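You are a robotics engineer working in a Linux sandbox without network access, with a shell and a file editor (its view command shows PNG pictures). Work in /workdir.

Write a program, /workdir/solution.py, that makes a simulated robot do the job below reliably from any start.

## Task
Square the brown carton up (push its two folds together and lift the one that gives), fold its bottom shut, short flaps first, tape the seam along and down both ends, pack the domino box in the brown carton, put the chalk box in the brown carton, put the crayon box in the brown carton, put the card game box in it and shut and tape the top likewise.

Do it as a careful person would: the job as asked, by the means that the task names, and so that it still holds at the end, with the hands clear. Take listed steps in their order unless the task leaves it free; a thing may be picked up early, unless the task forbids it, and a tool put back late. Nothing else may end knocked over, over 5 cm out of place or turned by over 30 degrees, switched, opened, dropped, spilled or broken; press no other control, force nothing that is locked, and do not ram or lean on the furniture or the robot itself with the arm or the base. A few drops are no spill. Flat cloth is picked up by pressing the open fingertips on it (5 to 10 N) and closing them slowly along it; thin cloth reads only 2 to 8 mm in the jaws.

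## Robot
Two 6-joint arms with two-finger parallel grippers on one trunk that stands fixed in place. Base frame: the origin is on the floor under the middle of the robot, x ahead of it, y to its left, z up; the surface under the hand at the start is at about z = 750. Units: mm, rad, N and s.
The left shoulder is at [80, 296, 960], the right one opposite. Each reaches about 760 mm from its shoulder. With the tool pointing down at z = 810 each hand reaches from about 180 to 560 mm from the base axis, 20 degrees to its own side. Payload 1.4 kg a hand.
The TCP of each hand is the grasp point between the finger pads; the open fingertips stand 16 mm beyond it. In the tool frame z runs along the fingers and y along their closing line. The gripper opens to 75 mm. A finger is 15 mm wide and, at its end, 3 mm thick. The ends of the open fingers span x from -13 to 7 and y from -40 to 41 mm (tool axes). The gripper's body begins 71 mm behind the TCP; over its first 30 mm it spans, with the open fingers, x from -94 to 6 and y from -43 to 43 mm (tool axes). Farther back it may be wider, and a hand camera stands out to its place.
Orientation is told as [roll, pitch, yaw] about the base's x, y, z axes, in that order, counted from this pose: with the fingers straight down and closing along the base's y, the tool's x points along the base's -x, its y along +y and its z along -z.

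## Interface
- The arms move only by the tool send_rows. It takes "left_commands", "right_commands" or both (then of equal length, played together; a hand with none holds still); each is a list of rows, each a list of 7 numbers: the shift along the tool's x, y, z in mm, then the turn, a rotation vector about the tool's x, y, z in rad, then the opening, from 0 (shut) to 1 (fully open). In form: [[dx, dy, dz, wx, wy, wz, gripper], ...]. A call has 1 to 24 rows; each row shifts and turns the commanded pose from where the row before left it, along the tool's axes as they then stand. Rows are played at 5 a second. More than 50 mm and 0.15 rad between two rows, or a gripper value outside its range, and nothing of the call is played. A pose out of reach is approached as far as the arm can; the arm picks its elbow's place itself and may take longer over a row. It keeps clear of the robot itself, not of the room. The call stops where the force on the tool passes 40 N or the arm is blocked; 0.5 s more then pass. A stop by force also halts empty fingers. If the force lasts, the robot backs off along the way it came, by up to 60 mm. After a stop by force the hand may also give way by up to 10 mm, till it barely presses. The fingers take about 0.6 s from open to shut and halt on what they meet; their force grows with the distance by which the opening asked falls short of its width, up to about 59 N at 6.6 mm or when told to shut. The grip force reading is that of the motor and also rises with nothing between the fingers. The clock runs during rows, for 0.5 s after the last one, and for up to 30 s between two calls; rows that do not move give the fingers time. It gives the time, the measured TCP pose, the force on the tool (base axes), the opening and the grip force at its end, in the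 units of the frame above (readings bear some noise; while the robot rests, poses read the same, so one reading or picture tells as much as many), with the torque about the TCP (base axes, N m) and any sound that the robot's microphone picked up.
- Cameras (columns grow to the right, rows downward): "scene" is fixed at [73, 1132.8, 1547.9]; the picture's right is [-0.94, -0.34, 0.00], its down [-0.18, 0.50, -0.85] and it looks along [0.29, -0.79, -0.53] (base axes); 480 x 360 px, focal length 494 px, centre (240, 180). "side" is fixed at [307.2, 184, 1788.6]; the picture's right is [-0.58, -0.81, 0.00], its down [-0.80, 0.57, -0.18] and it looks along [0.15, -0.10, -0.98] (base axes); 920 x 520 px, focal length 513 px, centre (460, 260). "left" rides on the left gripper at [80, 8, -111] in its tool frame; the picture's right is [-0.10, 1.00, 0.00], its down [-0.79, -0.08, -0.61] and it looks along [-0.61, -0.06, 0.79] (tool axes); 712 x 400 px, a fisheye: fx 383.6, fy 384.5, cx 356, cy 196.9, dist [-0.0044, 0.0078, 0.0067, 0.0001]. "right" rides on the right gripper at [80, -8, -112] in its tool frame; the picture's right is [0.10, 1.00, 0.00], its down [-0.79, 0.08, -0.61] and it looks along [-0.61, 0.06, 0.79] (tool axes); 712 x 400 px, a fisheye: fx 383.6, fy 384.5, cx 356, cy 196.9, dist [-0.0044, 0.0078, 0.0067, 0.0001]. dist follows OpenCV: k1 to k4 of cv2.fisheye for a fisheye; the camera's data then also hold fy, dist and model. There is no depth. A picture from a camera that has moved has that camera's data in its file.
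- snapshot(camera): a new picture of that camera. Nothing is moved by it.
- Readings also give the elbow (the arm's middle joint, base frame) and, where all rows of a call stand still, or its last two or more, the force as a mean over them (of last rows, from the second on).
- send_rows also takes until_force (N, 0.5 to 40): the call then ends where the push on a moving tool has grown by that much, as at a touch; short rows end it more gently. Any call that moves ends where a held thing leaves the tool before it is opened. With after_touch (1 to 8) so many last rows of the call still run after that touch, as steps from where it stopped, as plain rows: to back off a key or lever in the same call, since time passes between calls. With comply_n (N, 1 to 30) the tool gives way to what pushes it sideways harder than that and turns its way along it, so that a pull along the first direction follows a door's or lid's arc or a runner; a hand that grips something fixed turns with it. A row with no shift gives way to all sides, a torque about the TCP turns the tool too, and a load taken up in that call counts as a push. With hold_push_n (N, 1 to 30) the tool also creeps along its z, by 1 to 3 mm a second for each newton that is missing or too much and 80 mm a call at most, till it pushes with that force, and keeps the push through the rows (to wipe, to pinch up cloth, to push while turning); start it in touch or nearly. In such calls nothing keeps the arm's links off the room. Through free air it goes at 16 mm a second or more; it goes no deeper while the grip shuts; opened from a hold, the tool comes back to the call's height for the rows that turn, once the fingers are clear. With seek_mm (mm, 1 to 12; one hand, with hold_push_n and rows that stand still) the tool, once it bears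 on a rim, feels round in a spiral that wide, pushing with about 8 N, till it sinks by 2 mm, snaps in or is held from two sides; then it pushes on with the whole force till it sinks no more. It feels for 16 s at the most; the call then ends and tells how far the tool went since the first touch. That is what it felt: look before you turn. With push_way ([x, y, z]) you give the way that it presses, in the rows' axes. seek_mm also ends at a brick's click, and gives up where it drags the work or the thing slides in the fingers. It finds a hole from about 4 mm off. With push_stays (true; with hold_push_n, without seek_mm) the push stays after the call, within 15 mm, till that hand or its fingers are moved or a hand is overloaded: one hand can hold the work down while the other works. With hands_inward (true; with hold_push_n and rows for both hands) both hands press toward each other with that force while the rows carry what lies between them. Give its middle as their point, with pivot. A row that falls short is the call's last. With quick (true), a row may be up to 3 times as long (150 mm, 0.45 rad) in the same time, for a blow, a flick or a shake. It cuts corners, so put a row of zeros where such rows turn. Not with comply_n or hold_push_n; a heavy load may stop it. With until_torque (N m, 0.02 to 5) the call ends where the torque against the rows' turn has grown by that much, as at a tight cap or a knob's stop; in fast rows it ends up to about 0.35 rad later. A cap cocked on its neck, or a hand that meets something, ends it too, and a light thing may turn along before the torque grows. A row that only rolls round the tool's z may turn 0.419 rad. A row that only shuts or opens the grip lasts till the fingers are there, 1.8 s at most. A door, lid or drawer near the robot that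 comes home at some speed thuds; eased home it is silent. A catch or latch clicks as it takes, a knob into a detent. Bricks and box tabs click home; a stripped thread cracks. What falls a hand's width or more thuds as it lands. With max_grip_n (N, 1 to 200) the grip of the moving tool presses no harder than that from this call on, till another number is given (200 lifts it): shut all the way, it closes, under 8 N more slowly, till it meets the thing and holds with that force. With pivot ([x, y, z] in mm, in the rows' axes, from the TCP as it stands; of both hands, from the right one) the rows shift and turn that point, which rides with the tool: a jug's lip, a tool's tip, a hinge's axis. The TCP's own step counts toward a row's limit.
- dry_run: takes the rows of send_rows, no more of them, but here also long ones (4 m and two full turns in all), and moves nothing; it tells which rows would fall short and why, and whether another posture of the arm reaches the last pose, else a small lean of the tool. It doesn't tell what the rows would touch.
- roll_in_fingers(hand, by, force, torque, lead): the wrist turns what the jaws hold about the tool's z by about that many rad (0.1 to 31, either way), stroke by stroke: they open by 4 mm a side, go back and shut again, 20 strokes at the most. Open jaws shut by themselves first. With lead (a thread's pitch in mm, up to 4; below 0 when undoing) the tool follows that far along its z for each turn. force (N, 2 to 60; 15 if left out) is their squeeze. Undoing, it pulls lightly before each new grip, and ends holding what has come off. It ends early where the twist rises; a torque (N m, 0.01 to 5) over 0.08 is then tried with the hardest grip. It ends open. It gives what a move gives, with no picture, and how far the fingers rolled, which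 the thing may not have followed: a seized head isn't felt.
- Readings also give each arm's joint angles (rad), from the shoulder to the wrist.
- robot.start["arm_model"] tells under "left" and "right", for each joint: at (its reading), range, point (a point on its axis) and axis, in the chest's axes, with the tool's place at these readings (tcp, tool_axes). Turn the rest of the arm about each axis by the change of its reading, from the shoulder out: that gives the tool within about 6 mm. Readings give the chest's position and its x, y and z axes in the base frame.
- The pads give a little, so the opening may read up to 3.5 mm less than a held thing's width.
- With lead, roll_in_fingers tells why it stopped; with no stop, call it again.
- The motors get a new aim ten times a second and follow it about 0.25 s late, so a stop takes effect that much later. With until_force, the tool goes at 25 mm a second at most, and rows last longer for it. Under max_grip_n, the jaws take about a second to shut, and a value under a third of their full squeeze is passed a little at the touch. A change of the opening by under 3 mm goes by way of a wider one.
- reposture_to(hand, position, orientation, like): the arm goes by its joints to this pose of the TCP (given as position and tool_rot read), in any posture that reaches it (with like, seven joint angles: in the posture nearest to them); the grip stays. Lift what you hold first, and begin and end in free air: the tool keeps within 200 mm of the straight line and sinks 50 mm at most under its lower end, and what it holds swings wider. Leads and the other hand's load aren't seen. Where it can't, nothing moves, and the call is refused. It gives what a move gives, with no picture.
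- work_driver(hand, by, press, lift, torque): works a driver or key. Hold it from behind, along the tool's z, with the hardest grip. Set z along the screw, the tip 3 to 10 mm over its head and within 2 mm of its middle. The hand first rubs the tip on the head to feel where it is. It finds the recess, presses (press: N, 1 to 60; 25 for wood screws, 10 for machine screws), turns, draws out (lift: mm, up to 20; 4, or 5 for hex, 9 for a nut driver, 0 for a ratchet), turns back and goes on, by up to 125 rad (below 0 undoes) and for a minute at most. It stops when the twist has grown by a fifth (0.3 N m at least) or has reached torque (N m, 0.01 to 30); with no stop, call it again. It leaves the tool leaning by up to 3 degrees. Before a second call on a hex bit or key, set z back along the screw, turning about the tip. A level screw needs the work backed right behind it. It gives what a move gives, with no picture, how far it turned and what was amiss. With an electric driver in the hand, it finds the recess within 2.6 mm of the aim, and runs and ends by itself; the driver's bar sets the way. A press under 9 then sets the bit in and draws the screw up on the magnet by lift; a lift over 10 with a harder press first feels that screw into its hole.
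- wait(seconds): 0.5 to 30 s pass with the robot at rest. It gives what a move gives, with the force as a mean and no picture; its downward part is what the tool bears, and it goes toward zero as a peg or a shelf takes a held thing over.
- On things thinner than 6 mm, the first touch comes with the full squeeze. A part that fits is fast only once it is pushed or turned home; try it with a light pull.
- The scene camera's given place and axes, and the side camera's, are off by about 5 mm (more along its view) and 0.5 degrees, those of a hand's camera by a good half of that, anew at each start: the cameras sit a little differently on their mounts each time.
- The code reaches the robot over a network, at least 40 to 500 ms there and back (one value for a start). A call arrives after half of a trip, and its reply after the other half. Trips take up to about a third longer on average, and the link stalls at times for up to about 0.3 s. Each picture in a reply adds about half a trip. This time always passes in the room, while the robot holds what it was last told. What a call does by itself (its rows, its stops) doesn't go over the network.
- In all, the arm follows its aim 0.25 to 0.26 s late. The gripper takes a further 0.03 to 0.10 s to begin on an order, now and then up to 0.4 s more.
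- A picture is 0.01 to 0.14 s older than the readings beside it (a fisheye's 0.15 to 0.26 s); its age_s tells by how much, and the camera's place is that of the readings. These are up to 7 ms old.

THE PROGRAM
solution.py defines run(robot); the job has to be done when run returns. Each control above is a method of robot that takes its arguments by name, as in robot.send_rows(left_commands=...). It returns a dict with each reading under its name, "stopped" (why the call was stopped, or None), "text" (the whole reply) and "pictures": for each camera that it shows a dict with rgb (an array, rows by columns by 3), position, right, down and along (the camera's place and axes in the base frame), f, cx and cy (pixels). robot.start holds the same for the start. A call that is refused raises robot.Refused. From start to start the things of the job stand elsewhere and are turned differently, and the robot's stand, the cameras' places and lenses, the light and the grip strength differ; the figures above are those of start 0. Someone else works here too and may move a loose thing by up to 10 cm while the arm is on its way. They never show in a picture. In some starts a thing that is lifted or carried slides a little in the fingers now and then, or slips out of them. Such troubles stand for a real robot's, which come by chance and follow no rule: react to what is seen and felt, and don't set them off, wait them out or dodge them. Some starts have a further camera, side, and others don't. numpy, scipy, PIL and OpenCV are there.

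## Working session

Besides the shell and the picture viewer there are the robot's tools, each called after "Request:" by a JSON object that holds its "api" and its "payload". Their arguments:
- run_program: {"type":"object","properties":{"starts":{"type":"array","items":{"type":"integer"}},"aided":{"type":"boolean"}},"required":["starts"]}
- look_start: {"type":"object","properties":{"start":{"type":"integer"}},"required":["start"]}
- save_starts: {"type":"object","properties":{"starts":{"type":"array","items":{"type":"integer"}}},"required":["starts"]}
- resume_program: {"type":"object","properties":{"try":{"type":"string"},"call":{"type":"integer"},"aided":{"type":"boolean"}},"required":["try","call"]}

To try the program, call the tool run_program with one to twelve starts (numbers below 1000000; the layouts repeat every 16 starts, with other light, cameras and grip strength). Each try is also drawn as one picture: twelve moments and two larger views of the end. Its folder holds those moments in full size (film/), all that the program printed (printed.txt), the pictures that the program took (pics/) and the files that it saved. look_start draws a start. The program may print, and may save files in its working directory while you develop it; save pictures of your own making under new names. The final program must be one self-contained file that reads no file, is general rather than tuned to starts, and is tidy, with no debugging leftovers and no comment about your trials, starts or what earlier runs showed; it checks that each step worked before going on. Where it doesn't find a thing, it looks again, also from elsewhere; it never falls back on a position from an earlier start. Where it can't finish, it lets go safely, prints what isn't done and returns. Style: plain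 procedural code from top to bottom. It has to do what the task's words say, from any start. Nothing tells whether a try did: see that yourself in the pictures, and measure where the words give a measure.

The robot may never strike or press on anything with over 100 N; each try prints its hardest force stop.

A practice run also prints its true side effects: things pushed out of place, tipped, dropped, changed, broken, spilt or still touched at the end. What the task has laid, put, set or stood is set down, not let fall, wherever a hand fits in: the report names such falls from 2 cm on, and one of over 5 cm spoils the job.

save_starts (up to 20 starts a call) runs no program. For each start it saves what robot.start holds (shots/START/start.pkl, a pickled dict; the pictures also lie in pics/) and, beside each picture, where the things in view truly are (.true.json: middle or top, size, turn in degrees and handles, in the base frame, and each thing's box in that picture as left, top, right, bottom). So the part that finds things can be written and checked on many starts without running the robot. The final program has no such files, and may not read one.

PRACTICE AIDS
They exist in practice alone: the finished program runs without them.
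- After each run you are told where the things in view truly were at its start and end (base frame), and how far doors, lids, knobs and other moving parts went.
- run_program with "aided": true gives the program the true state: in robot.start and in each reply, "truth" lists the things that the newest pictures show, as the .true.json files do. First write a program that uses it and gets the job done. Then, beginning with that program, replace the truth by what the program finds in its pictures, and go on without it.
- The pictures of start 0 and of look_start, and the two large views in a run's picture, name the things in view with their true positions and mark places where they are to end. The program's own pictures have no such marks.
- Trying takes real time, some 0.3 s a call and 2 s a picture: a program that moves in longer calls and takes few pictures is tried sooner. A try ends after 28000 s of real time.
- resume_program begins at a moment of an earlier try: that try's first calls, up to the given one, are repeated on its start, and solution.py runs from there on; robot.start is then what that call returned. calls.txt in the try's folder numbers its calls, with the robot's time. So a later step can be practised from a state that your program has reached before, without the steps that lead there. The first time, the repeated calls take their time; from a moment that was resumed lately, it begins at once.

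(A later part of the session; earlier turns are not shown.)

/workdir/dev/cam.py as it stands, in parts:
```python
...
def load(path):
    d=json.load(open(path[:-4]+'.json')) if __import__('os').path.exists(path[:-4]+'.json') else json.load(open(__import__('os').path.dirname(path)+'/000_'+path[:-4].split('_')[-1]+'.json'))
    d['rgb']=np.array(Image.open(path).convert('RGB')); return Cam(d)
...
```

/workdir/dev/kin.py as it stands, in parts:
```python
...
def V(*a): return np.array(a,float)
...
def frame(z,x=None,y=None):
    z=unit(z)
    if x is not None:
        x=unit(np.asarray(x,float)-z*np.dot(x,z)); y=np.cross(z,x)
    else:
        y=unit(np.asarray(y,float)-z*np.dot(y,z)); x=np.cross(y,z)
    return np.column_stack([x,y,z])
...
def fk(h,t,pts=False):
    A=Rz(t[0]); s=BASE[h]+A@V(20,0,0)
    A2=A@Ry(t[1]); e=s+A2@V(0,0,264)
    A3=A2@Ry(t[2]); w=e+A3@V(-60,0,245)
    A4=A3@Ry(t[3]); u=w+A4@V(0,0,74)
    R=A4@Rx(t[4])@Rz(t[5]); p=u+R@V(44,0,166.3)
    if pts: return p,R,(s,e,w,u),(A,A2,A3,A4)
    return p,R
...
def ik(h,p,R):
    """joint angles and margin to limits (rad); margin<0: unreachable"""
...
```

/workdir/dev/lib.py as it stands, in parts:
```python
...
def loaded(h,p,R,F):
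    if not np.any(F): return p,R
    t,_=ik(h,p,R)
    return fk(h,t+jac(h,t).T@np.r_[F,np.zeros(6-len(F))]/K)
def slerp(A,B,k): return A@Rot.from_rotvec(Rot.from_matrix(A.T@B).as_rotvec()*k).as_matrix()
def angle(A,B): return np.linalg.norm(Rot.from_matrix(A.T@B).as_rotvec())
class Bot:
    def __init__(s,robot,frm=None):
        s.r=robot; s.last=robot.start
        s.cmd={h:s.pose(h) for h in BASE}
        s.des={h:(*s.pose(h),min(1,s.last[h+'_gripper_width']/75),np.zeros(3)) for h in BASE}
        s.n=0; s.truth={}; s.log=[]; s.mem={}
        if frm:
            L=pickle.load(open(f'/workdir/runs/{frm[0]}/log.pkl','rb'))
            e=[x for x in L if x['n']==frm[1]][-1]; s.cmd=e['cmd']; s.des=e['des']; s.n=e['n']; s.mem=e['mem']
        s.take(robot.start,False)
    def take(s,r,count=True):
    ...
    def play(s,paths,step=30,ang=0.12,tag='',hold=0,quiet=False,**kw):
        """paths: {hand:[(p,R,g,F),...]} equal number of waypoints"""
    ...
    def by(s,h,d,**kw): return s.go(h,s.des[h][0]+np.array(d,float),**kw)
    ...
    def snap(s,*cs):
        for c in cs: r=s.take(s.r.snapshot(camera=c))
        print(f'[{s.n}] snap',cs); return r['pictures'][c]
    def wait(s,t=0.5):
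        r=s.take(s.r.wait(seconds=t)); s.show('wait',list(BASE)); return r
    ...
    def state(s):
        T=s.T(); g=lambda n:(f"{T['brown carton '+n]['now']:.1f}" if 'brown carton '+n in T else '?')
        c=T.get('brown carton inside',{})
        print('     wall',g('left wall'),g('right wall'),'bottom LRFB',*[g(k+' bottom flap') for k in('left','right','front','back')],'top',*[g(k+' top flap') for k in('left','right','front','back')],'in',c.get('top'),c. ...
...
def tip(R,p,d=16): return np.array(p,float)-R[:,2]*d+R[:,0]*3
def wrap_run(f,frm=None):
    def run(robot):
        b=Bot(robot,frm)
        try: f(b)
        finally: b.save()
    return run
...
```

View /workdir/start0/pics/000_side.png

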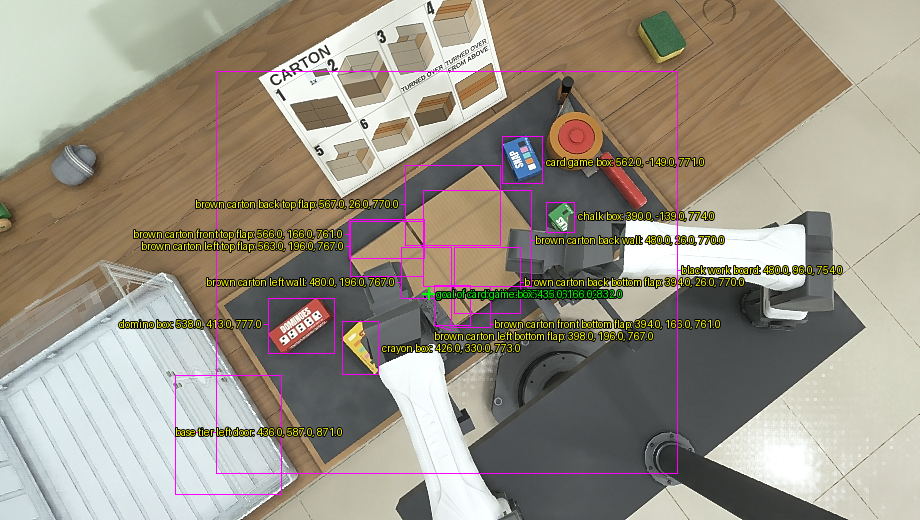

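View /workdir/runs/009_start3/film.png

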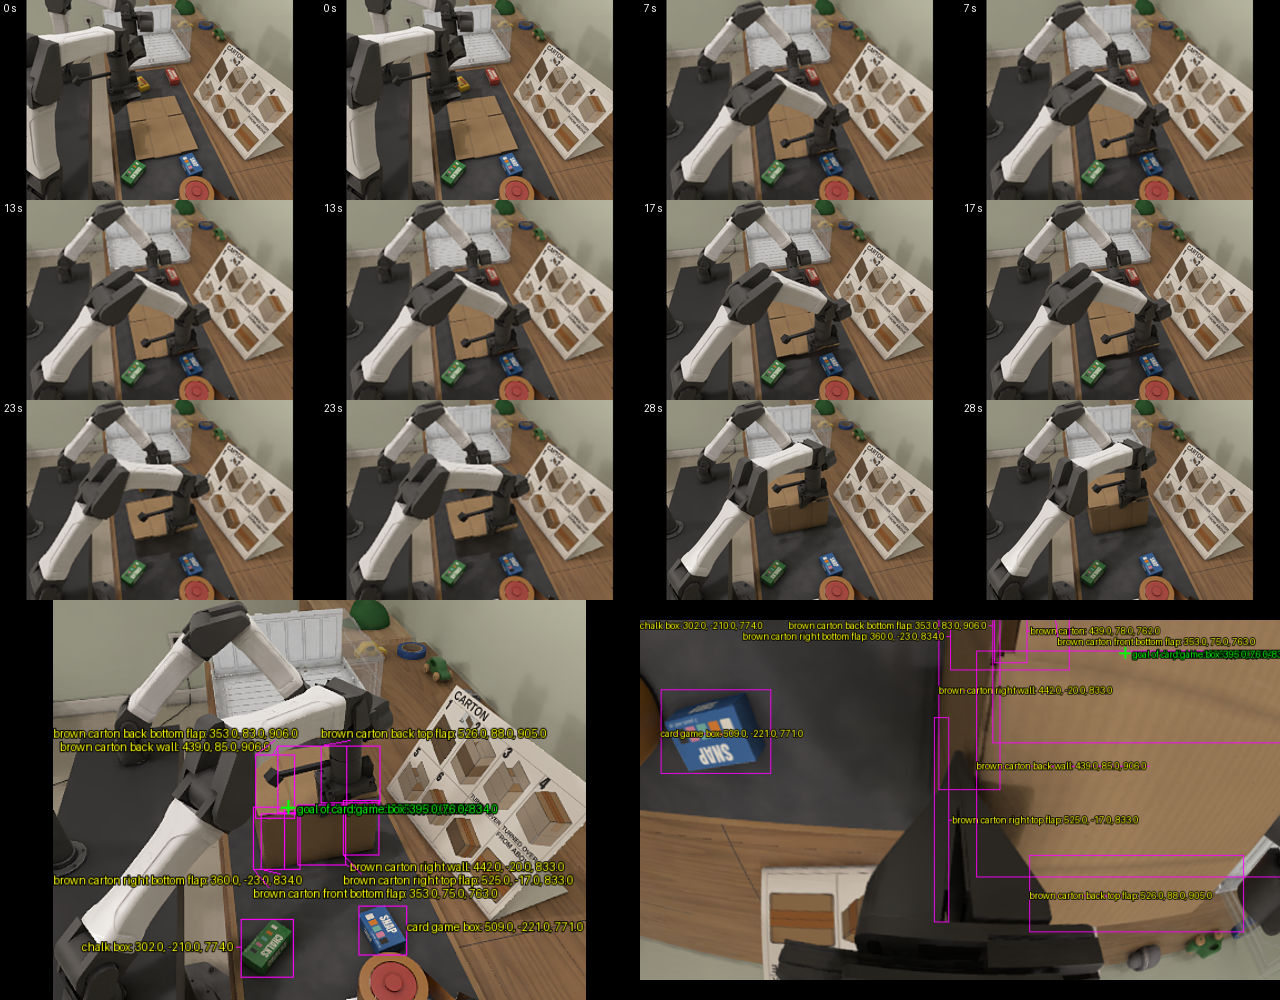

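```bash
cd /workdir; cat runs/009_start3/printed.txt | cut -c1-260; python3 -c "
import json
for t in json.load(open('shots/3/pics/000_side.true.json')): print(t)
" | cut -c1-400
```

```text
[12 t=19.1]  l p=(430,186,776) d=(-5,-6,1) dr=(-1,2,1) F=(0.2,-20.5,-1.6) w=0.0 | r p=(446,-154,808) d=(4,6,-2) dr=(1,-1,0) F=(-0.6,20.7,-1.1) w=0.0 
     wall 13.3 13.3 bottom LRFB 0.0 -0.0 0.0 0.0 top 0.0 -0.0 ? 0.0 in [394.0, 78.0, 832.0] -88.0 LW [438.0, 112.0, 781.0] BW [443.0, -56.0, 797.0]
[13 t=20.5]  l p=(431,187,775) d=(-4,-5,1) dr=(-0,1,1) F=(0.1,-14.4,-1.4) w=0.0 | r p=(447,-152,820) d=(6,2,-6) dr=(1,-1,0) F=(-0.9,15.1,-0.1) w=0.0 
     wall 18.3 18.3 bottom LRFB 0.0 -0.0 0.0 0.0 top 0.0 -0.0 ? 0.0 in [394.0, 78.0, 832.0] -88.0 LW [438.0, 114.0, 787.0] BW [443.0, -53.0, 809.0]
[14 t=21.8]  l p=(431,188,775) d=(-4,-4,0) dr=(-0,1,1) F=(0.2,-9.7,-1.5) w=0.0 | r p=(446,-147,836) d=(4,-2,-7) dr=(-0,-1,0) F=(-0.8,10.8,-0.0) w=0.0 
     wall 25.5 25.5 bottom LRFB 0.0 -0.0 0.0 0.0 top 0.0 -0.0 ? 0.0 in [394.0, 78.0, 832.0] -88.0 LW [437.0, 117.0, 795.0] BW [443.0, -47.0, 825.0]
[15 t=23.2]  l p=(432,189,774) d=(-3,-3,0) dr=(-0,1,0) F=(0.2,-5.7,-1.5) w=0.0 | r p=(446,-129,867) d=(4,-6,-3) dr=(-2,-1,1) F=(-0.7,8.0,-1.5) w=0.0 
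     wall 41.0 41.0 bottom LRFB 0.0 -0.0 0.0 0.0 top 0.0 -0.0 ? 0.0 in [394.0, 78.0, 833.0] -88.0 LW [437.0, 128.0, 810.0] BW [442.0, -26.0, 856.0]
[16 t=24.7]  l p=(432,189,774) d=(-3,-3,-0) dr=(-0,1,1) F=(0.2,-3.8,-1.6) w=0.0 | r p=(445,-101,894) d=(3,-7,4) dr=(-1,-1,0) F=(-0.6,6.2,-3.5) w=0.0 
     wall 57.5 57.5 bottom LRFB 0.0 -0.0 0.0 0.0 top 0.0 -0.0 ? 0.0 in [394.0, 77.0, 833.0] -88.0 LW [437.0, 143.0, 823.0] BW [441.0, 3.0, 883.0]
[17 t=26.3]  l p=(432,189,774) d=(-3,-2,-0) dr=(-0,1,1) F=(0.2,-2.9,-1.7) w=0.0 | r p=(444,-65,912) d=(2,-5,9) dr=(-1,-1,0) F=(-0.6,4.8,-4.9) w=0.0 
     wall 75.0 75.0 bottom LRFB 0.0 -0.0 0.0 0.0 top 0.0 -0.0 ? 0.0 in [394.0, 77.0, 833.0] -88.0 LW [436.0, 162.0, 832.0] BW [440.0, 41.0, 900.0]
[18 t=28.0]  l p=(432,190,774) d=(-3,-2,-0) dr=(0,1,0) F=(0.2,-2.0,-1.9) w=0.0 | r p=(444,-24,903) d=(2,0,-3) dr=(-0,-1,0) F=(-0.6,2.3,-0.9) w=0.0 
     wall 93.4 93.4 bottom LRFB 0.0 -0.0 0.0 0.0 top 0.0 -0.0 ? 0.0 in [395.0, 76.0, 834.0] -88.0 LW [436.0, 184.0, 835.0] BW [439.0, 85.0, 906.0]
Traceback (most recent call last):
  File "/workdir/dev/lib.py", line 108, in run
    try: f(b)
         ~^^^
  File "solution.py", line 9, in main
    b.play({'left':[(pl,None,None,(0,-f*d[1],-2))],'right':[(p0+C(th)-V(0,0,th/10),None,None,f*d)]},step=10,hold=1); b.state()
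    ~~~~~~^^^^^^^^^^^^^^^^^^^^^^^^^^^^^^^^^^^^^^^^^^^^^^^^^^^^^^^^^^^^^^^^^^^^^^^^^^^^^^^^^^^^^^^^^^^^^^^^^^^^^^^^^
  File "/workdir/dev/lib.py", line 49, in play
    a=loaded(h,cur[h][0],cur[h][1],cur[h][3]); c=loaded(h,tg[h][0],tg[h][1],tg[h][3])
                                                 ~~~~~~^^^^^^^^^^^^^^^^^^^^^^^^^^^^^^
  File "/workdir/dev/lib.py", line 8, in loaded
    return fk(h,t+jac(h,t).T@np.r_[F,np.zeros(6-len(F))]/K)
                  ~~~^^^^^
  File "/workdir/dev/kin.py", line 50, in jac
    p,R,(s,e,w,u),(A,A2,A3,A4)=fk(h,t,True)
                               ~~^^^^^^^^^^
  File "/workdir/dev/kin.py", line 28, in fk
    A=Rz(t[0]); s=BASE[h]+A@V(20,0,0)
         ~^^^
TypeError: 'NoneType' object is not subscriptable
time_s
things
```

```bash
cd /workdir; python3 - <<'E'
import re
s=open('dev/lib.py').read()
s=s.replace("""    t,_=ik(h,p,R)
    return fk(h,t+jac""","""    t,_=ik(h,p,R)
    if t is None: return p+np.array(F[:3])*2.5,R
    return fk(h,t+jac""")
s=s.replace("""            L=pickle.load(open(f'/workdir/runs/{frm[0]}/log.pkl','rb'))
            e=[x for x in L if x['n']==frm[1]][-1]; s.cmd=e['cmd']; s.des=e['des']; s.n=e['n']; s.mem=e['mem']""","""            L=pickle.load(open(f'/workdir/runs/{frm[0]}/log.pkl','rb'))
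            e=[x for x in L if x['n']==frm[1]][-1]; s.cmd=dict(e['cmd']); s.des=dict(e['des']); s.n=e['n']; s.mem=dict(e['mem'])
            s.log=[{**x,'pics':{}} for x in L if x['n']<frm[1]]""")
open('dev/lib.py','w').write(s)
E
cat > solution.py <<'E'
import sys; sys.path.insert(0,'/workdir/dev')
from lib import *
def main(b):
    pl=b.des['left'][0]; pr,Rr=b.des['right'][:2]
    C=lambda t:V(0,-140*cos(radians(t)),140*sin(radians(t)))
    tp=pr+Rr[:,2]*16-C(90)
    R=frame((0.3,0.25,-1),x=(-1,0,0))
    def at(th,f=0,back=0):
        b.play({'left':[(pl,None,None,(0,-f,-2))],'right':[(tip(R,tp+C(th)+V(0,-back,0)),R,None,V(0,f,0))]},step=12,hold=1,tag=f'th{th}'); b.state()
    at(90,2); at(90,0,30); b.wait(3); b.state()
    at(90,2); at(110,2); at(90,0,30); b.wait(3); b.state()
    at(90,2); at(110,2); at(130,2); at(110,0); at(90,0,30); b.wait(3); b.state()
    b.snap('scene'); b.state()
run=wrap_run(main,('009_start3',18))
E
```

```text
(no output)
```

Request:
{"api": "resume_program", "payload": {"try": "009_start3", "call": 18, "aided": true}}

```text
start 3: the program ran to its end; ended at 58 s after 14 calls; force stops 0; side effects: carton board is still touched; toy carton right is still touched; picture: runs/010_start3/film.png
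truly, at the start (base frame, mm): brown carton middle [440.0, 80.0, 761.0], turned -90.0 degrees; domino box middle [585.0, 321.0, 777.0], turned -88.0 degrees; brown carton inside top [395.0, 80.0, 832.0], turned -90.0 degrees; chalk box middle [302.0, -210.0, 774.0], turned -137.0 degrees; crayon box middle [411.0, 298.0, 773.0], turned -72.0 degrees; card game box middle [509.0, -221.0, 771.0], turned -80.0 degrees; brown carton back bottom flap middle [354.0, -60.0, 770.0], turned to 0.0 degrees (shut 90.0, open 0.0); brown carton left bottom flap middle [358.0, 110.0, 767.0], turned to 0.0 degrees (shut 90.0, open 0.0); brown carton right bottom flap middle [358.0, -90.0, 763.0], turned to -0.0 degrees (shut 90.0, open 0.0); brown carton front bottom flap middle [354.0, 80.0, 761.0], turned to 0.0 degrees (shut 90.0, open 0.0); brown carton left wall middle [440.0, 110.0, 767.0], turned to 2.0 degrees (shut 90.0, open 0.0); brown carton back wall middle [440.0, -60.0, 770.0], turned to 178.0 degrees (shut 90.0, open 0.0); brown carton right wall middle [440.0, -90.0, 763.0], turned to 2.0 degrees (shut 90.0, open 0.0); black work board middle [440.0, 10.0, 754.0], turned -90.0 degrees; brown carton left top flap middle [522.0, 110.0, 767.0], turned to 0.0 degrees (shut 90.0, open 0.0); base tier left door middle [395.0, 485.0, 871.0], turned to 0.0 degrees (shut 0.0, open 150.0)
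truly, at the end (base frame, mm): brown carton middle [433.0, 76.0, 761.0], turned -94.0 degrees; domino box middle [585.0, 321.0, 777.0], turned -88.0 degrees; brown carton inside top [389.0, 79.0, 832.0], turned -94.0 degrees; chalk box middle [302.0, -210.0, 774.0], turned -137.0 degrees; crayon box middle [411.0, 298.0, 773.0], turned -72.0 degrees; card game box middle [509.0, -221.0, 771.0], turned -80.0 degrees; brown carton left wall middle [440.0, 168.0, 832.0], turned to 82.8 degrees (shut 90.0, open 0.0); brown carton right wall middle [425.0, -35.0, 832.0], turned to 82.8 degrees (shut 90.0, open 0.0); brown carton left bottom flap middle [358.0, 175.0, 832.0], turned to 0.0 degrees (shut 90.0, open 0.0); brown carton right top flap middle [507.0, -41.0, 832.0], turned to -0.0 degrees (shut 90.0, open 0.0); brown carton back wall middle [432.0, 58.0, 903.0], turned to 97.2 degrees (shut 90.0, open 0.0); brown carton left top flap middle [522.0, 161.0, 832.0], turned to 1.3 degrees (shut 90.0, open 0.0); brown carton right bottom flap middle [343.0, -29.0, 832.0], turned to -0.0 degrees (shut 90.0, open 0.0); brown carton back top flap middle [518.0, 52.0, 904.0], turned to -1.2 degrees (shut 90.0, open 0.0); brown carton back bottom flap middle [346.0, 65.0, 903.0], turned to 0.0 degrees (shut 90.0, open 0.0); brown carton front bottom flap middle [347.0, 82.0, 761.0], turned to 0.6 degrees (shut 90.0, open 0.0)
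truly, parts that move: brown carton back bottom flap turns from 90 (shut) to 0 (open) degrees: 0 at the start, 0 to 0 on the way, 0 at the end; brown carton left bottom flap turns from 90 (shut) to 0 (open) degrees: 0 at the start, 0 to 0 on the way, 0 at the end; brown carton right bottom flap turns from 90 (shut) to 0 (open) degrees: -0 at the start, -0 to -0 on the way, -0 at the end; brown carton front bottom flap turns from 90 (shut) to 0 (open) degrees: 0 at the start, 0 to 0.6 on the way, 0.6 at the end; brown carton left wall turns from 90 (shut) to 0 (open) degrees: 2 at the start, 2 to 135 on the way, 82.8 at the end; brown carton back wall turns from 90 (shut) to 0 (open) degrees: 178 at the start, 45 to 178 on the way, 97.2 at the end; brown carton right wall turns from 90 (shut) to 0 (open) degrees: 2 at the start, 2 to 135 on the way, 82.8 at the end; brown carton left top flap turns from 90 (shut) to 0 (open) degrees: 0 at the start, 0 to 5 on the way, 1.3 at the end
0.0,-2.0) w=0.0 | r p=(433,-58,899) d=(-2,-2,-5) dr=(-1,1,-0) F=(-0.2,0.0,1.5) w=0.0 
     wall 77.3 77.3 bottom LRFB 0.0 -0.0 0.6 0.0 top 1.3 -0.0 ? 0.0 in [390.0, 83.0, 837.0] -91.0 LW [436.0, 168.0, 833.0] BW [435.0, 53.0, 906.0]
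[25 t=44.5] wait l p=(433,192,774) d=(-2,0,-0) dr=(0,1,0) F=(0.3,0.1,-1.9) w=0.0 | r p=(433,-58,899) d=(-2,-2,-5) dr=(-1,1,-0) F=(-0.2,0.0,1.5) w=0.0 
     wall 77.2 77.2 bottom LRFB 0.0 -0.0 0.6 0.0 top 1.3 -0.0 ? 0.0 in [390.0, 83.0, 837.0] -91.0 LW [436.0, 168.0, 833.0] BW [435.0, 53.0, 906.0]
[26 t=46.1] th90 l p=(433,191,774) d=(-2,-0,-0) dr=(-0,1,0) F=(0.3,-2.0,-2.2) w=0.0 | r p=(436,-22,909) d=(1,3,4) dr=(1,-0,0) F=(0.3,1.6,-1.1) w=0.0 
     wall 90.6 90.6 bottom LRFB 0.0 -0.0 0.6 0.0 top 1.3 -0.0 ? 0.0 in [392.0, 84.0, 841.0] -90.0 LW [437.0, 186.0, 835.0] BW [437.0, 90.0, 912.0]
[27 t=48.0] th110 l p=(433,192,774) d=(-2,-0,-0) dr=(-0,1,0) F=(0.3,-2.0,-2.2) w=0.0 | r p=(428,0,894) d=(-6,-22,-2) dr=(-4,2,-0) F=(1.5,6.0,-2.0) w=0.0 
     wall 104.4 104.4 bottom LRFB 0.0 -0.0 0.6 0.0 top 4.0 -0.0 ? ? in [388.0, 81.0, 835.0] -92.0 LW [437.0, 198.0, 834.0] BW [434.0, 113.0, 902.0]
[28 t=49.9] th130 l p=(436,201,774) d=(1,10,-0) dr=(0,1,3) F=(-0.1,-4.3,-3.9) w=0.0 | r p=(430,31,875) d=(-5,-33,3) dr=(-6,2,-1) F=(1.7,8.6,-4.5) w=0.0 
     wall 135.0 135.0 bottom LRFB 0.0 -0.0 0.6 ? top 2.8 -0.0 0.5 ? in [387.0, 57.0, 844.0] -94.0 LW [443.0, 206.0, 842.0] BW [438.0, 148.0, 887.0]
[29 t=51.7] th110 l p=(436,201,774) d=(1,10,-0) dr=(1,0,1) F=(0.1,-2.9,-3.6) w=0.0 | r p=(432,17,890) d=(-3,-5,-6) dr=(-2,1,-0) F=(0.1,1.0,1.0) w=0.0 
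     wall 120.1 120.1 bottom LRFB 0.0 -0.0 ? 0.0 top 1.6 -0.0 ? -1.3 in [388.0, 72.0, 839.0] -94.0 LW [443.0, 206.0, 839.0] BW [437.0, 135.0, 897.0]
[30 t=54.0] th90 l p=(436,201,774) d=(1,10,-0) dr=(1,0,1) F=(0.1,-2.8,-3.5) w=0.0 | r p=(434,-54,902) d=(-0,2,-2) dr=(-0,0,-0) F=(-0.0,-0.2,1.0) w=0.0 
     wall 82.8 82.8 bottom LRFB 0.0 -0.0 0.6 0.0 top 1.3 -0.0 ? -1.2 in [389.0, 79.0, 832.0] -94.0 LW [440.0, 168.0, 832.0] BW [432.0, 58.0, 903.0]
[31 t=57.6] wait l p=(436,201,774) d=(1,10,-0) dr=(1,0,1) F=(0.1,-2.8,-3.5) w=0.0 | r p=(434,-54,902) d=(-0,2,-2) dr=(-0,0,-0) F=(-0.0,-0.2,1.0) w=0.0 
     wall 82.8 82.8 bottom LRFB 0.0 -0.0 0.6 0.0 top 1.3 -0.0 ? -1.2 in [389.0, 79.0, 832.0] -94.0 LW [440.0, 168.0, 832.0] BW [432.0, 58.0, 903.0]
[32] snap ('scene',)
     wall 82.8 82.8 bottom LRFB 0.0 -0.0 0.6 0.0 top 1.3 -0.0 ? -1.2 in [389.0, 79.0, 832.0] -94.0 LW [440.0, 168.0, 832.0] BW [432.0, 58.0, 903.0]
```

```bash
cd /workdir; grep -E "wall" runs/010_start3/printed.txt | cut -c1-60
```

```text
     wall 93.3 93.3 bottom LRFB 0.0 -0.0 0.6 0.0 top 0.0 -0.
     wall 78.0 78.0 bottom LRFB 0.0 -0.0 0.6 0.0 top 0.0 -0.
     wall 77.9 77.9 bottom LRFB 0.0 -0.0 0.6 0.0 top 0.0 -0.
     wall 91.4 91.4 bottom LRFB 0.0 -0.0 0.6 0.0 top 0.0 -0.
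     wall 104.9 104.9 bottom LRFB 0.0 -0.0 0.6 0.0 top 5.0 -
     wall 77.3 77.3 bottom LRFB 0.0 -0.0 0.6 0.0 top 1.3 -0.
     wall 77.2 77.2 bottom LRFB 0.0 -0.0 0.6 0.0 top 1.3 -0.
     wall 90.6 90.6 bottom LRFB 0.0 -0.0 0.6 0.0 top 1.3 -0.
     wall 104.4 104.4 bottom LRFB 0.0 -0.0 0.6 0.0 top 4.0 -
     wall 135.0 135.0 bottom LRFB 0.0 -0.0 0.6 ? top 2.8 -0.
     wall 120.1 120.1 bottom LRFB 0.0 -0.0 ? 0.0 top 1.6 -0.
     wall 82.8 82.8 bottom LRFB 0.0 -0.0 0.6 0.0 top 1.3 -0.
     wall 82.8 82.8 bottom LRFB 0.0 -0.0 0.6 0.0 top 1.3 -0.
     wall 82.8 82.8 bottom LRFB 0.0 -0.0 0.6 0.0 top 1.3 -0.
```

View /workdir/runs/010_start3/film.png

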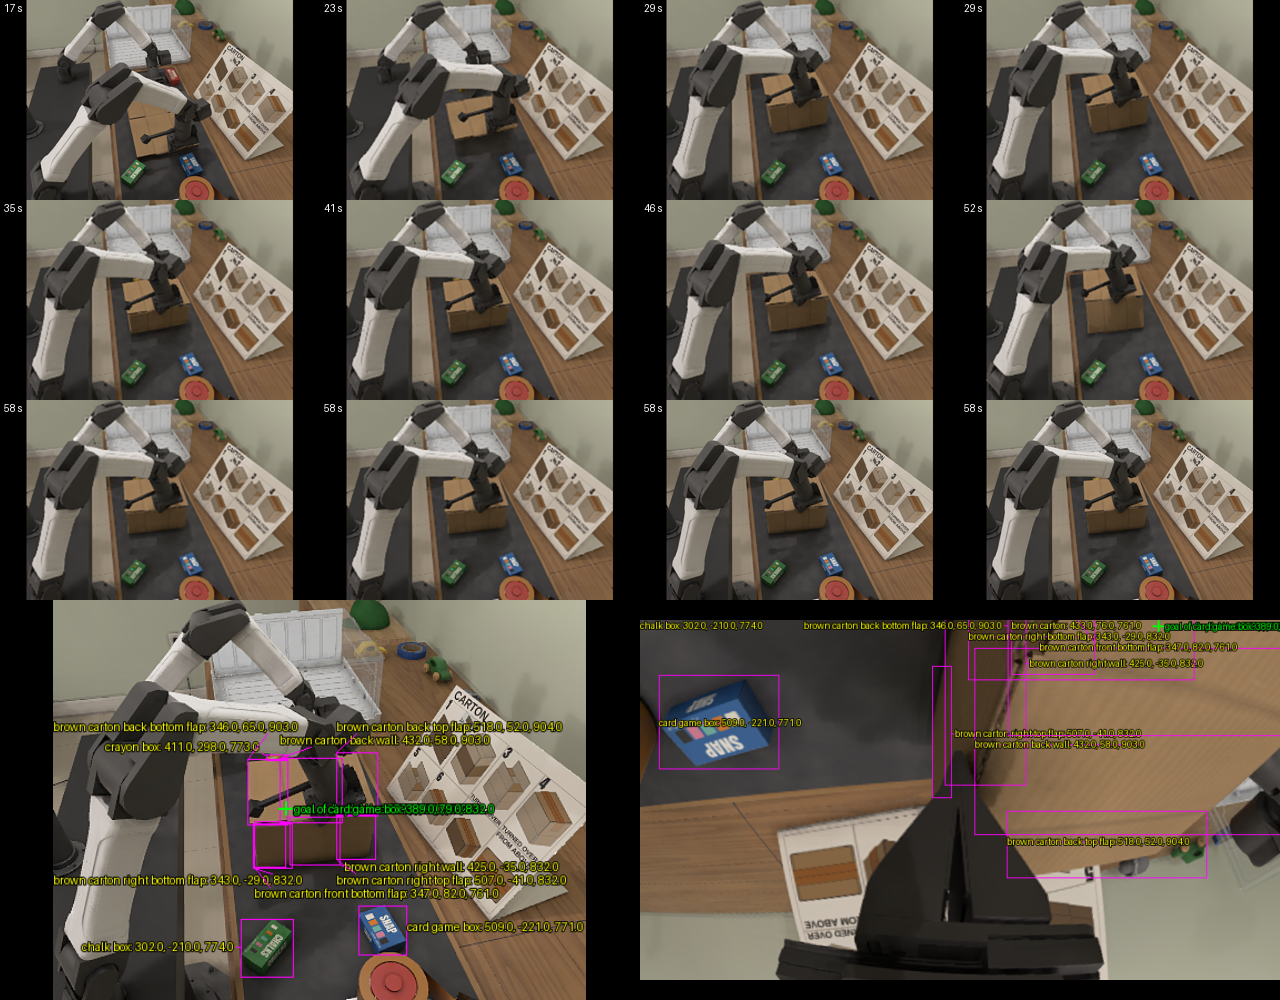

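```bash
cd /workdir; cat > solution.py <<'E'
import sys; sys.path.insert(0,'/workdir/dev')
from lib import *
def main(b):
    pr,Rr=b.des['right'][:2]
    for d in ((0,-25,-10),(0,-25,-15),(0,-25,-20),(0,-25,-25),(0,-25,-25)):
        b.by('right',d,step=12,hold=2,quiet=True); b.state()
    b.wait(10); b.state()
    b.snap('scene'); b.state()
run=wrap_run(main,('010_start3',32))
E
sed -i "s/,'in',c.get('top'),c.get('yaw'),'LW'.*$/,'in',c.get('top'),c.get('yaw'),flush=True)/" dev/lib.py; grep -n "wall'" dev/lib.py
```

```text
102:        print('     wall',g('left wall'),g('right wall'),'bottom LRFB',*[g(k+' bottom flap') for k in('left','right','front','back')],'top',*[g(k+' top flap') for k in('left','right','front','back')],'in',c.get('top'),c.get('yaw'),flush=True)
```

Request:
{"api": "resume_program", "payload": {"try": "010_start3", "call": 32, "aided": true}}

```text
start 3: the program ran to its end; ended at 77 s after 7 calls; force stops 0; side effects: carton board is still touched; picture: runs/011_start3/film.png
truly, at the start (base frame, mm): brown carton middle [440.0, 80.0, 761.0], turned -90.0 degrees; domino box middle [585.0, 321.0, 777.0], turned -88.0 degrees; brown carton inside top [395.0, 80.0, 832.0], turned -90.0 degrees; chalk box middle [302.0, -210.0, 774.0], turned -137.0 degrees; crayon box middle [411.0, 298.0, 773.0], turned -72.0 degrees; card game box middle [509.0, -221.0, 771.0], turned -80.0 degrees; brown carton back bottom flap middle [354.0, -60.0, 770.0], turned to 0.0 degrees (shut 90.0, open 0.0); brown carton left bottom flap middle [358.0, 110.0, 767.0], turned to 0.0 degrees (shut 90.0, open 0.0); brown carton right bottom flap middle [358.0, -90.0, 763.0], turned to -0.0 degrees (shut 90.0, open 0.0); brown carton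 front bottom flap middle [354.0, 80.0, 761.0], turned to 0.0 degrees (shut 90.0, open 0.0); brown carton left wall middle [440.0, 110.0, 767.0], turned to 2.0 degrees (shut 90.0, open 0.0); brown carton back wall middle [440.0, -60.0, 770.0], turned to 178.0 degrees (shut 90.0, open 0.0); brown carton right wall middle [440.0, -90.0, 763.0], turned to 2.0 degrees (shut 90.0, open 0.0); black work board middle [440.0, 10.0, 754.0], turned -90.0 degrees; brown carton left top flap middle [522.0, 110.0, 767.0], turned to 0.0 degrees (shut 90.0, open 0.0); base tier left door middle [395.0, 485.0, 871.0], turned to 0.0 degrees (shut 0.0, open 150.0)
truly, at the end (base frame, mm): brown carton middle [433.0, 75.0, 761.0], turned -94.0 degrees; domino box middle [585.0, 321.0, 777.0], turned -88.0 degrees; chalk box middle [302.0, -210.0, 774.0], turned -137.0 degrees; crayon box middle [411.0, 298.0, 773.0], turned -72.0 degrees; card game box middle [509.0, -221.0, 771.0], turned -80.0 degrees; brown carton left wall middle [440.0, 165.0, 832.0], turned to 79.8 degrees (shut 90.0, open 0.0); brown carton left bottom flap middle [358.0, 171.0, 832.0], turned to 0.0 degrees (shut 90.0, open 0.0); brown carton left top flap middle [522.0, 158.0, 832.0], turned to 1.3 degrees (shut 90.0, open 0.0); brown carton right wall middle [425.0, -38.0, 831.0], turned to 79.8 degrees (shut 90.0, open 0.0); brown carton front bottom flap middle [347.0, 82.0, 761.0], turned to 0.6 degrees (shut 90.0, open 0.0); brown carton right top flap middle [507.0, -44.0, 831.0], turned to -0.0 degrees (shut 90.0, open 0.0); brown carton front top flap middle [519.0, 69.0, 761.0], turned to 0.5 degrees (shut 90.0, open 0.0); brown carton right bottom flap middle [342.0, -32.0, 831.0], turned to -0.0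 degrees (shut 90.0, open 0.0); red tape gun middle [448.0, -350.0, 788.0], turned 0.0 degrees; black work board middle [440.0, 10.0, 754.0], turned -90.0 degrees; brown carton back wall middle [431.0, 51.0, 902.0], turned to 100.2 degrees (shut 90.0, open 0.0)
truly, parts that move: brown carton back bottom flap turns from 90 (shut) to 0 (open) degrees: 0 at the start, 0 to 0 on the way, 0 at the end; brown carton left bottom flap turns from 90 (shut) to 0 (open) degrees: 0 at the start, 0 to 0 on the way, 0 at the end; brown carton right bottom flap turns from 90 (shut) to 0 (open) degrees: -0 at the start, -0 to -0 on the way, -0 at the end; brown carton front bottom flap turns from 90 (shut) to 0 (open) degrees: 0 at the start, 0 to 0.6 on the way, 0.6 at the end; brown carton left wall turns from 90 (shut) to 0 (open) degrees: 2 at the start, 2 to 135 on the way, 79.8 at the end; brown carton back wall turns from 90 (shut) to 0 (open) degrees: 178 at the start, 45 to 178 on the way, 100.2 at the end; brown carton right wall turns from 90 (shut) to 0 (open) degrees: 2 at the start, 2 to 135 on the way, 79.8 at the end; brown carton left top flap turns from 90 (shut) to 0 (open) degrees: 0 at the start, 0 to 5 on the way, 1.3 at the end
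     wall 79.9 79.9 bottom LRFB 0.0 -0.0 0.6 0.0 top 1.3 -0.0 0.5 -1.2 in None None
     wall 79.9 79.9 bottom LRFB 0.0 -0.0 0.6 ? top 1.3 -0.0 0.5 -1.2 in None None
     wall 79.9 79.9 bottom LRFB 0.0 -0.0 0.6 ? top 1.3 -0.0 0.5 -1.2 in None None
     wall 79.9 79.9 bottom LRFB 0.0 -0.0 0.6 ? top 1.3 -0.0 0.5 ? in None None
     wall 79.9 79.9 bottom LRFB 0.0 -0.0 0.6 ? top 1.3 -0.0 0.5 ? in None None
[38 t=76.6] wait l p=(436,200,774) d=(1,9,0) dr=(1,0,1) F=(0.0,-2.7,-3.5) w=0.0 | r p=(435,-178,813) d=(1,3,4) dr=(-0,-0,-0) F=(0.4,0.4,-1.6) w=0.0 
     wall 79.8 79.8 bottom LRFB 0.0 -0.0 0.6 ? top 1.3 -0.0 0.5 ? in None None
[39] snap ('scene',)
     wall 79.8 79.8 bottom LRFB 0.0 -0.0 0.6 ? top 1.3 -0.0 0.5 ? in None None
```

```bash
cd /workdir; ls -la v | head -40; ls runs/003_start10/pics runs/002_start0/pics; cat dev/mont.py
```

```text
total 17140
drwxr-xr-x 2 agent agent    4096 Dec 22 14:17 .
drwxr-xr-x 8 agent agent    4096 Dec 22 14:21 ..
-rw-r--r-- 1 agent agent  535780 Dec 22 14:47 a.png
-rw-r--r-- 1 agent agent  802748 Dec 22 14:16 b.png
-rw-r--r-- 1 agent agent 1478106 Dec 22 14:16 c.png
-rw-r--r-- 1 agent agent 4244883 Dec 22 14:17 scene.png
-rw-r--r-- 1 agent agent 5161070 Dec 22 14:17 side0.png
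-rw-r--r-- 1 agent agent 5310183 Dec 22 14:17 side1.png
runs/002_start0/pics:
000_left.json
000_left.png
000_right.json
000_right.png
000_scene.json
000_scene.png
000_side.json
000_side.png
002_right.json
002_right.png
004_right.json
004_right.png
007_right.json
007_right.png
009_right.json
009_right.png
010_side.json
010_side.png
011_scene.json
011_scene.png

runs/003_start10/pics:
000_left.json
000_left.png
000_right.json
000_right.png
000_scene.json
000_scene.png
000_side.json
000_side.png
005_right.json
005_right.png
008_right.json
008_right.png
012_right.json
012_right.png
016_right.json
016_right.png
019_right.json
019_right.png
025_left.json
025_left.png
027_left.json
027_left.png
028_right.json
028_right.png
029_scene.json
029_scene.png
030_side.json
030_side.png
import sys
from PIL import Image, ImageDraw
def mont(files,out,cols=2,scale=1.0):
    ims=[Image.open(f).convert('RGB') for f in files]
    ims=[i.resize((int(i.width*scale),int(i.height*scale)),Image.LANCZOS) for i in ims]
    w=max(i.width for i in ims);h=max(i.height for i in ims)
    W=Image.new('RGB',(w*cols,h*((len(ims)+cols-1)//cols)))
    for k,i in enumerate(ims):
        ImageDraw.Draw(i).text((4,4),files[k].split('/')[-1],fill=(255,255,0))
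        W.paste(i,((k%cols)*w,(k//cols)*h))
    W.save(out)
if __name__=='__main__':
    mont(sys.argv[4:],sys.argv[1],int(sys.argv[2]),float(sys.argv[3]))
```

```bash
cd /workdir; python3 dev/mont.py v/a.png 2 1.0 runs/003_start10/pics/{005,008,012,016}_right.png
```

```text
(no output)
```

View /workdir/v/a.png

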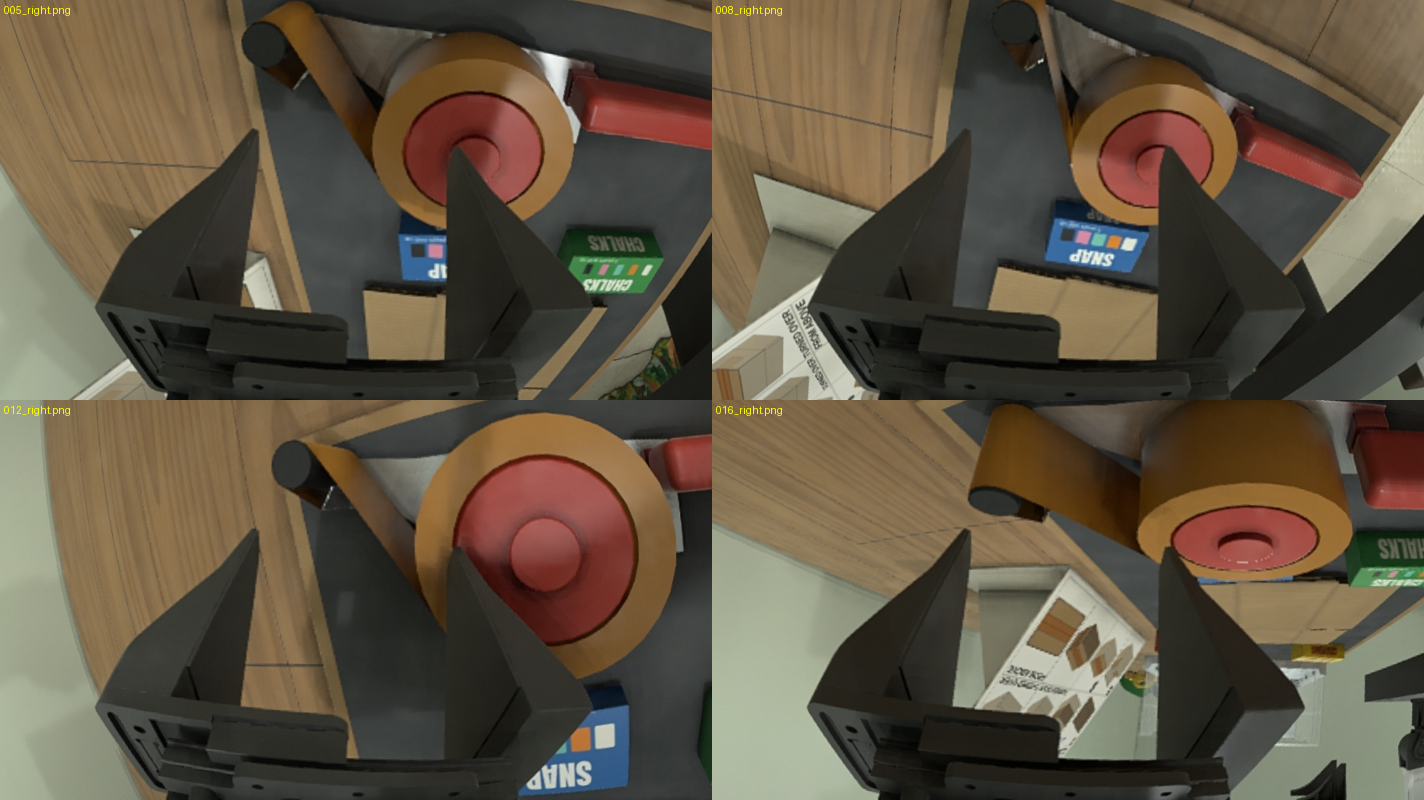

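```bash
cd /workdir; cat > dev/s1.py <<'E'
from kin import *
import itertools
def toolpose(roller,d,pitch,beta,flip,gx=-200):
    # d: travel direction (horizontal); n nose
    up=V(0,0,1); c,s=cos(radians(pitch)),sin(radians(pitch))
    n=-d*c-up*s; u=up*c-d*s; gz=np.cross(n,u)
    b=radians(beta); z=-gz*cos(b)+n*sin(b); x=(-n*cos(b)-gz*sin(b))*(1 if not flip else -1)
    return roller+n*gx+u*32, frame(z,x=x)
def path(c,d,top):
    up=V(0,0,1); c=V(c[0],c[1],top)
    return [(c-d*116-up*40,80),(c-d*116+up*12,80),(c+up*12,60),(c+d*100+up*12,45),(c+d*116,35),(c+d*116-up*45,35),(c+d*116-up*45,60)]
if __name__=='__main__':
  for flip in (0,1):
    for beta in (-30,-15,0,15,30,45):
        best=[]
        for cx,cy,az in itertools.product((350,400,450,500),(-150,-75,0,75,150),range(0,360,15)):
            d=V(cos(radians(az)),sin(radians(az)),0); m=9
            for top in (930,860):
                for r,p in path((cx,cy),d,top):
                    m=min(m,ik('right',*toolpose(r,d,p,beta,flip))[1])
                    if m<-0.3: break
                if m<-0.3: break
            best.append((round(m,2),cx,cy,az))
        best.sort(reverse=True); print(flip,beta,[tuple(map(float,x)) for x in best[:4]],sum(b[0]>0.05 for b in best))
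E
cd dev; time python3 s1.py
```

```text
0 -30 [(-0.33, 350.0, 75.0, 195.0), (-0.37, 500.0, -150.0, 165.0), (-0.39, 500.0, -150.0, 150.0), (-0.4, 500.0, 150.0, 75.0)] 0
0 -15 [(-0.3, 400.0, 75.0, 195.0), (-0.36, 450.0, -75.0, 180.0), (-0.37, 500.0, 150.0, 75.0), (-0.37, 400.0, 0.0, 195.0)] 0
0 0 [(-0.65, 350.0, -150.0, 45.0), (-0.67, 350.0, -75.0, 60.0), (-0.68, 400.0, -150.0, 45.0), (-0.72, 350.0, -150.0, 30.0)] 0
0 15 [(-0.13, 400.0, -150.0, 180.0), (-0.14, 450.0, -75.0, 180.0), (-0.19, 500.0, -150.0, 165.0), (-0.27, 350.0, 75.0, 195.0)] 0
0 30 [(-0.15, 400.0, -75.0, 180.0), (-0.15, 350.0, 0.0, 195.0), (-0.17, 450.0, -150.0, 165.0), (-0.24, 400.0, -150.0, 180.0)] 0
0 45 [(-0.3, 450.0, 75.0, 165.0), (-0.31, 500.0, 0.0, 75.0), (-0.31, 400.0, -150.0, 150.0), (-0.31, 400.0, -150.0, 135.0)] 0
1 -30 [(-0.02, 500.0, 150.0, 135.0), (-0.07, 500.0, 150.0, 150.0), (-0.1, 500.0, 150.0, 120.0), (-0.12, 450.0, 150.0, 150.0)] 0
1 -15 [(0.38, 500.0, 150.0, 135.0), (0.28, 450.0, 150.0, 135.0), (0.27, 500.0, 150.0, 150.0), (0.26, 500.0, 75.0, 135.0)] 24
1 0 [(0.7, 400.0, 150.0, 135.0), (0.68, 450.0, 150.0, 135.0), (0.66, 500.0, 0.0, 120.0), (0.65, 350.0, 150.0, 135.0)] 86
1 15 [(0.77, 500.0, 0.0, 135.0), (0.76, 400.0, 150.0, 150.0), (0.75, 450.0, 75.0, 150.0), (0.75, 400.0, 75.0, 150.0)] 71
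1 30 [(0.58, 350.0, 0.0, 165.0), (0.57, 350.0, 75.0, 165.0), (0.56, 400.0, 75.0, 150.0), (0.55, 400.0, 0.0, 150.0)] 45
1 45 [(0.4, 400.0, -150.0, 135.0), (0.4, 350.0, 0.0, 150.0), (0.39, 350.0, -75.0, 150.0), (0.3, 350.0, -150.0, 150.0)] 15
real	0m1.191s
user	0m1.304s
sys	0m0.024s
```

```bash
cd /workdir/dev; cat > s2.py <<'E'
from s1 import *
import json,pickle
B={}
for s in range(16):
    T={}
    for c in('side','scene'):
        for t in json.load(open(f'../shots/{s}/pics/000_{c}.true.json'))['things']: T[t['name']]=t
    B[s]=T
def grasp(hub,psi,beta,flip,gx=-200):
    R=Rz(radians(psi)); n,u,gz=R.T; roller=hub-R@V(-110,57.5,0)
    b=radians(beta); z=-gz*cos(b)+n*sin(b); x=(-n*cos(b)-gz*sin(b))*(1 if not flip else -1)
    return roller+n*gx+u*32, frame(z,x=x)
if __name__=='__main__':
  for s in range(16):
    bd=B[s]['black work board']['centre']; g=B[s].get('red tape gun',{}).get('centre'); hub=V(bd[0]+40,bd[1]-352.5,786)
    o=[]
    for beta in(0,15,30):
        o.append(min([p for p in range(0,180,2) if ik('right',*grasp(hub,p,beta,1))[1]>0.1]+[999]))
    print(s,bd[:2],g,o,[ (k[:4],int(v['centre'][0]-bd[0]),int(v['centre'][1]-bd[1])) for k,v in B[s].items() if k.endswith(' box') or k=='brown carton'])
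  for beta in (0,15,30):
    for cx,cy in((400,0),(450,0),(450,-80),(450,80),(500,0)):
        print(beta,cx,cy,[round(float(min(ik('right',*toolpose(r,V(cos(radians(az)),sin(radians(az)),0),p,beta,1))[1] for top in(930,860) for r,p in path((cx,cy),V(cos(radians(az)),sin(radians(az)),0),top))),2) for az in(90,120,135,150,165,180)])
E
python3 s2.py
```

```text
0 [480.0, 96.0] None [58, 52, 50] [('brow', 0, 70), ('domi', 58, 317), ('chal', -90, -235), ('cray', -54, 234), ('card', 82, -245)]
1 [390.0, -90.0] None [28, 22, 18] [('domi', 120, 308), ('chal', -45, -233), ('cray', -49, 327), ('card', 107, -207)]Traceback (most recent call last):
  File "/workdir/dev/s2.py", line 15, in <module>
    bd=B[s]['black work board']['centre']; g=B[s].get('red tape gun',{}).get('centre'); hub=V(bd[0]+40,bd[1]-352.5,786)
       ~~~~^^^^^^^^^^^^^^^^^^^^
KeyError: 'black work board'
```

```bash
cd /workdir/dev; python3 - <<'E'
import json,pickle,glob
B={}
for s in range(16):
    T={}
    for f in glob.glob(f'../shots/{s}/pics/*.true.json'):
        for t in json.load(open(f))['things']: T[t['name']]=t
    B[s]=T
    print(s,[(k[:4] if 'inside' not in k else 'ins',[int(x) for x in (v.get('centre') or v['top'])[:2]],int(v['yaw'])) for k,v in T.items() if k.endswith(' box') or k in('brown carton inside','black work board','red tape gun')])
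E
```

```text
0 [('domi', [538, 413], -88), ('ins', [435, 166], -90), ('chal', [390, -139], 2), ('cray', [426, 330], -171), ('card', [562, -149], -14), ('blac', [480, 96], -90)]
1 [('domi', [510, 218], 137), ('ins', [345, -20], -90), ('chal', [345, -323], 108), ('cray', [341, 237], -31), ('card', [497, -297], -7), ('blac', [390, -90], -90)]
2 [('domi', [629, 297], 171), ('ins', [445, 80], -90), ('chal', [423, -220], 179), ('cray', [482, 348], 139), ('card', [535, -225], 5), ('red ', [499, -350], 0)]
3 [('domi', [585, 321], -88), ('ins', [395, 80], -90), ('chal', [302, -210], -137), ('cray', [411, 298], -72), ('card', [509, -221], -80), ('blac', [440, 10], -90)]
4 [('domi', [539, 381], -23), ('ins', [345, 180], -90), ('chal', [247, -127], -58), ('cray', [348, 376], -96), ('card', [550, 43], -99), ('blac', [390, 110], -90), ('red ', [398, -250], 0)]
5 [('domi', [474, 288], 108), ('ins', [345, 80], -90), ('chal', [397, -232], 91), ('cray', [268, 286], 16), ('card', [501, -226], 34), ('red ', [398, -350], 0), ('blac', [390, 10], -90)]
6 [('domi', [574, 377], -128), ('ins', [447, 108], -84), ('chal', [327, -137], 112), ('cray', [377, 282], -128), ('card', [535, -175], 5), ('blac', [490, 60], -90)]
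7 [('domi', [533, 178], 82), ('ins', [287, 86], -96), ('chal', [288, -311], -109), ('cray', [433, 246], 30), ('card', [495, -323], -69), ('blac', [390, -90], -90)]
8 [('domi', [477, 357], -48), ('ins', [345, 80], -90), ('chal', [300, -225], 2), ('cray', [249, 251], -47), ('card', [537, -224], -66), ('blac', [390, 10], -90)]
9 [('domi', [513, 315], -111), ('ins', [345, 80], -90), ('chal', [235, -83], -96), ('cray', [234, 249], 110), ('card', [515, -232], 25), ('blac', [390, 10], -90)]
10 [('domi', [600, 174], 98), ('ins', [395, 80], -90), ('chal', [350, -225], 2), ('cray', [330, 230], 163), ('card', [485, -225], 5), ('red ', [449, -350], 0), ('blac', [440, 10], -90)]
11 [('domi', [580, 341], 95), ('ins', [445, 130], -90), ('chal', [337, 72], -93), ('cray', [380, 378], -120), ('card', [652, -99], -81), ('blac', [490, 60], -90)]
12 [('domi', [459, 255], -44), ('ins', [345, -20], -90), ('chal', [249, -311], 36), ('cray', [334, 135], -38), ('card', [435, -325], 5), ('blac', [390, -90], -90)]
13 [('domi', [472, 263], -18), ('ins', [345, 30], -90), ('chal', [388, -270], -113), ('cray', [324, 309], -149), ('card', [510, -277], 163)]
14 [('domi', [502, 206], 116), ('ins', [345, 30], -90), ('chal', [300, -275], 2), ('cray', [313, 296], -127), ('card', [499, -278], -105), ('blac', [390, -40], -90), ('red ', [398, -400], 0)]
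15 [('domi', [478, 226], -77), ('ins', [345, 30], -90), ('chal', [213, -34], -99), ('cray', [359, 306], 56), ('card', [435, -275], 5), ('blac', [390, -40], -90)]
```

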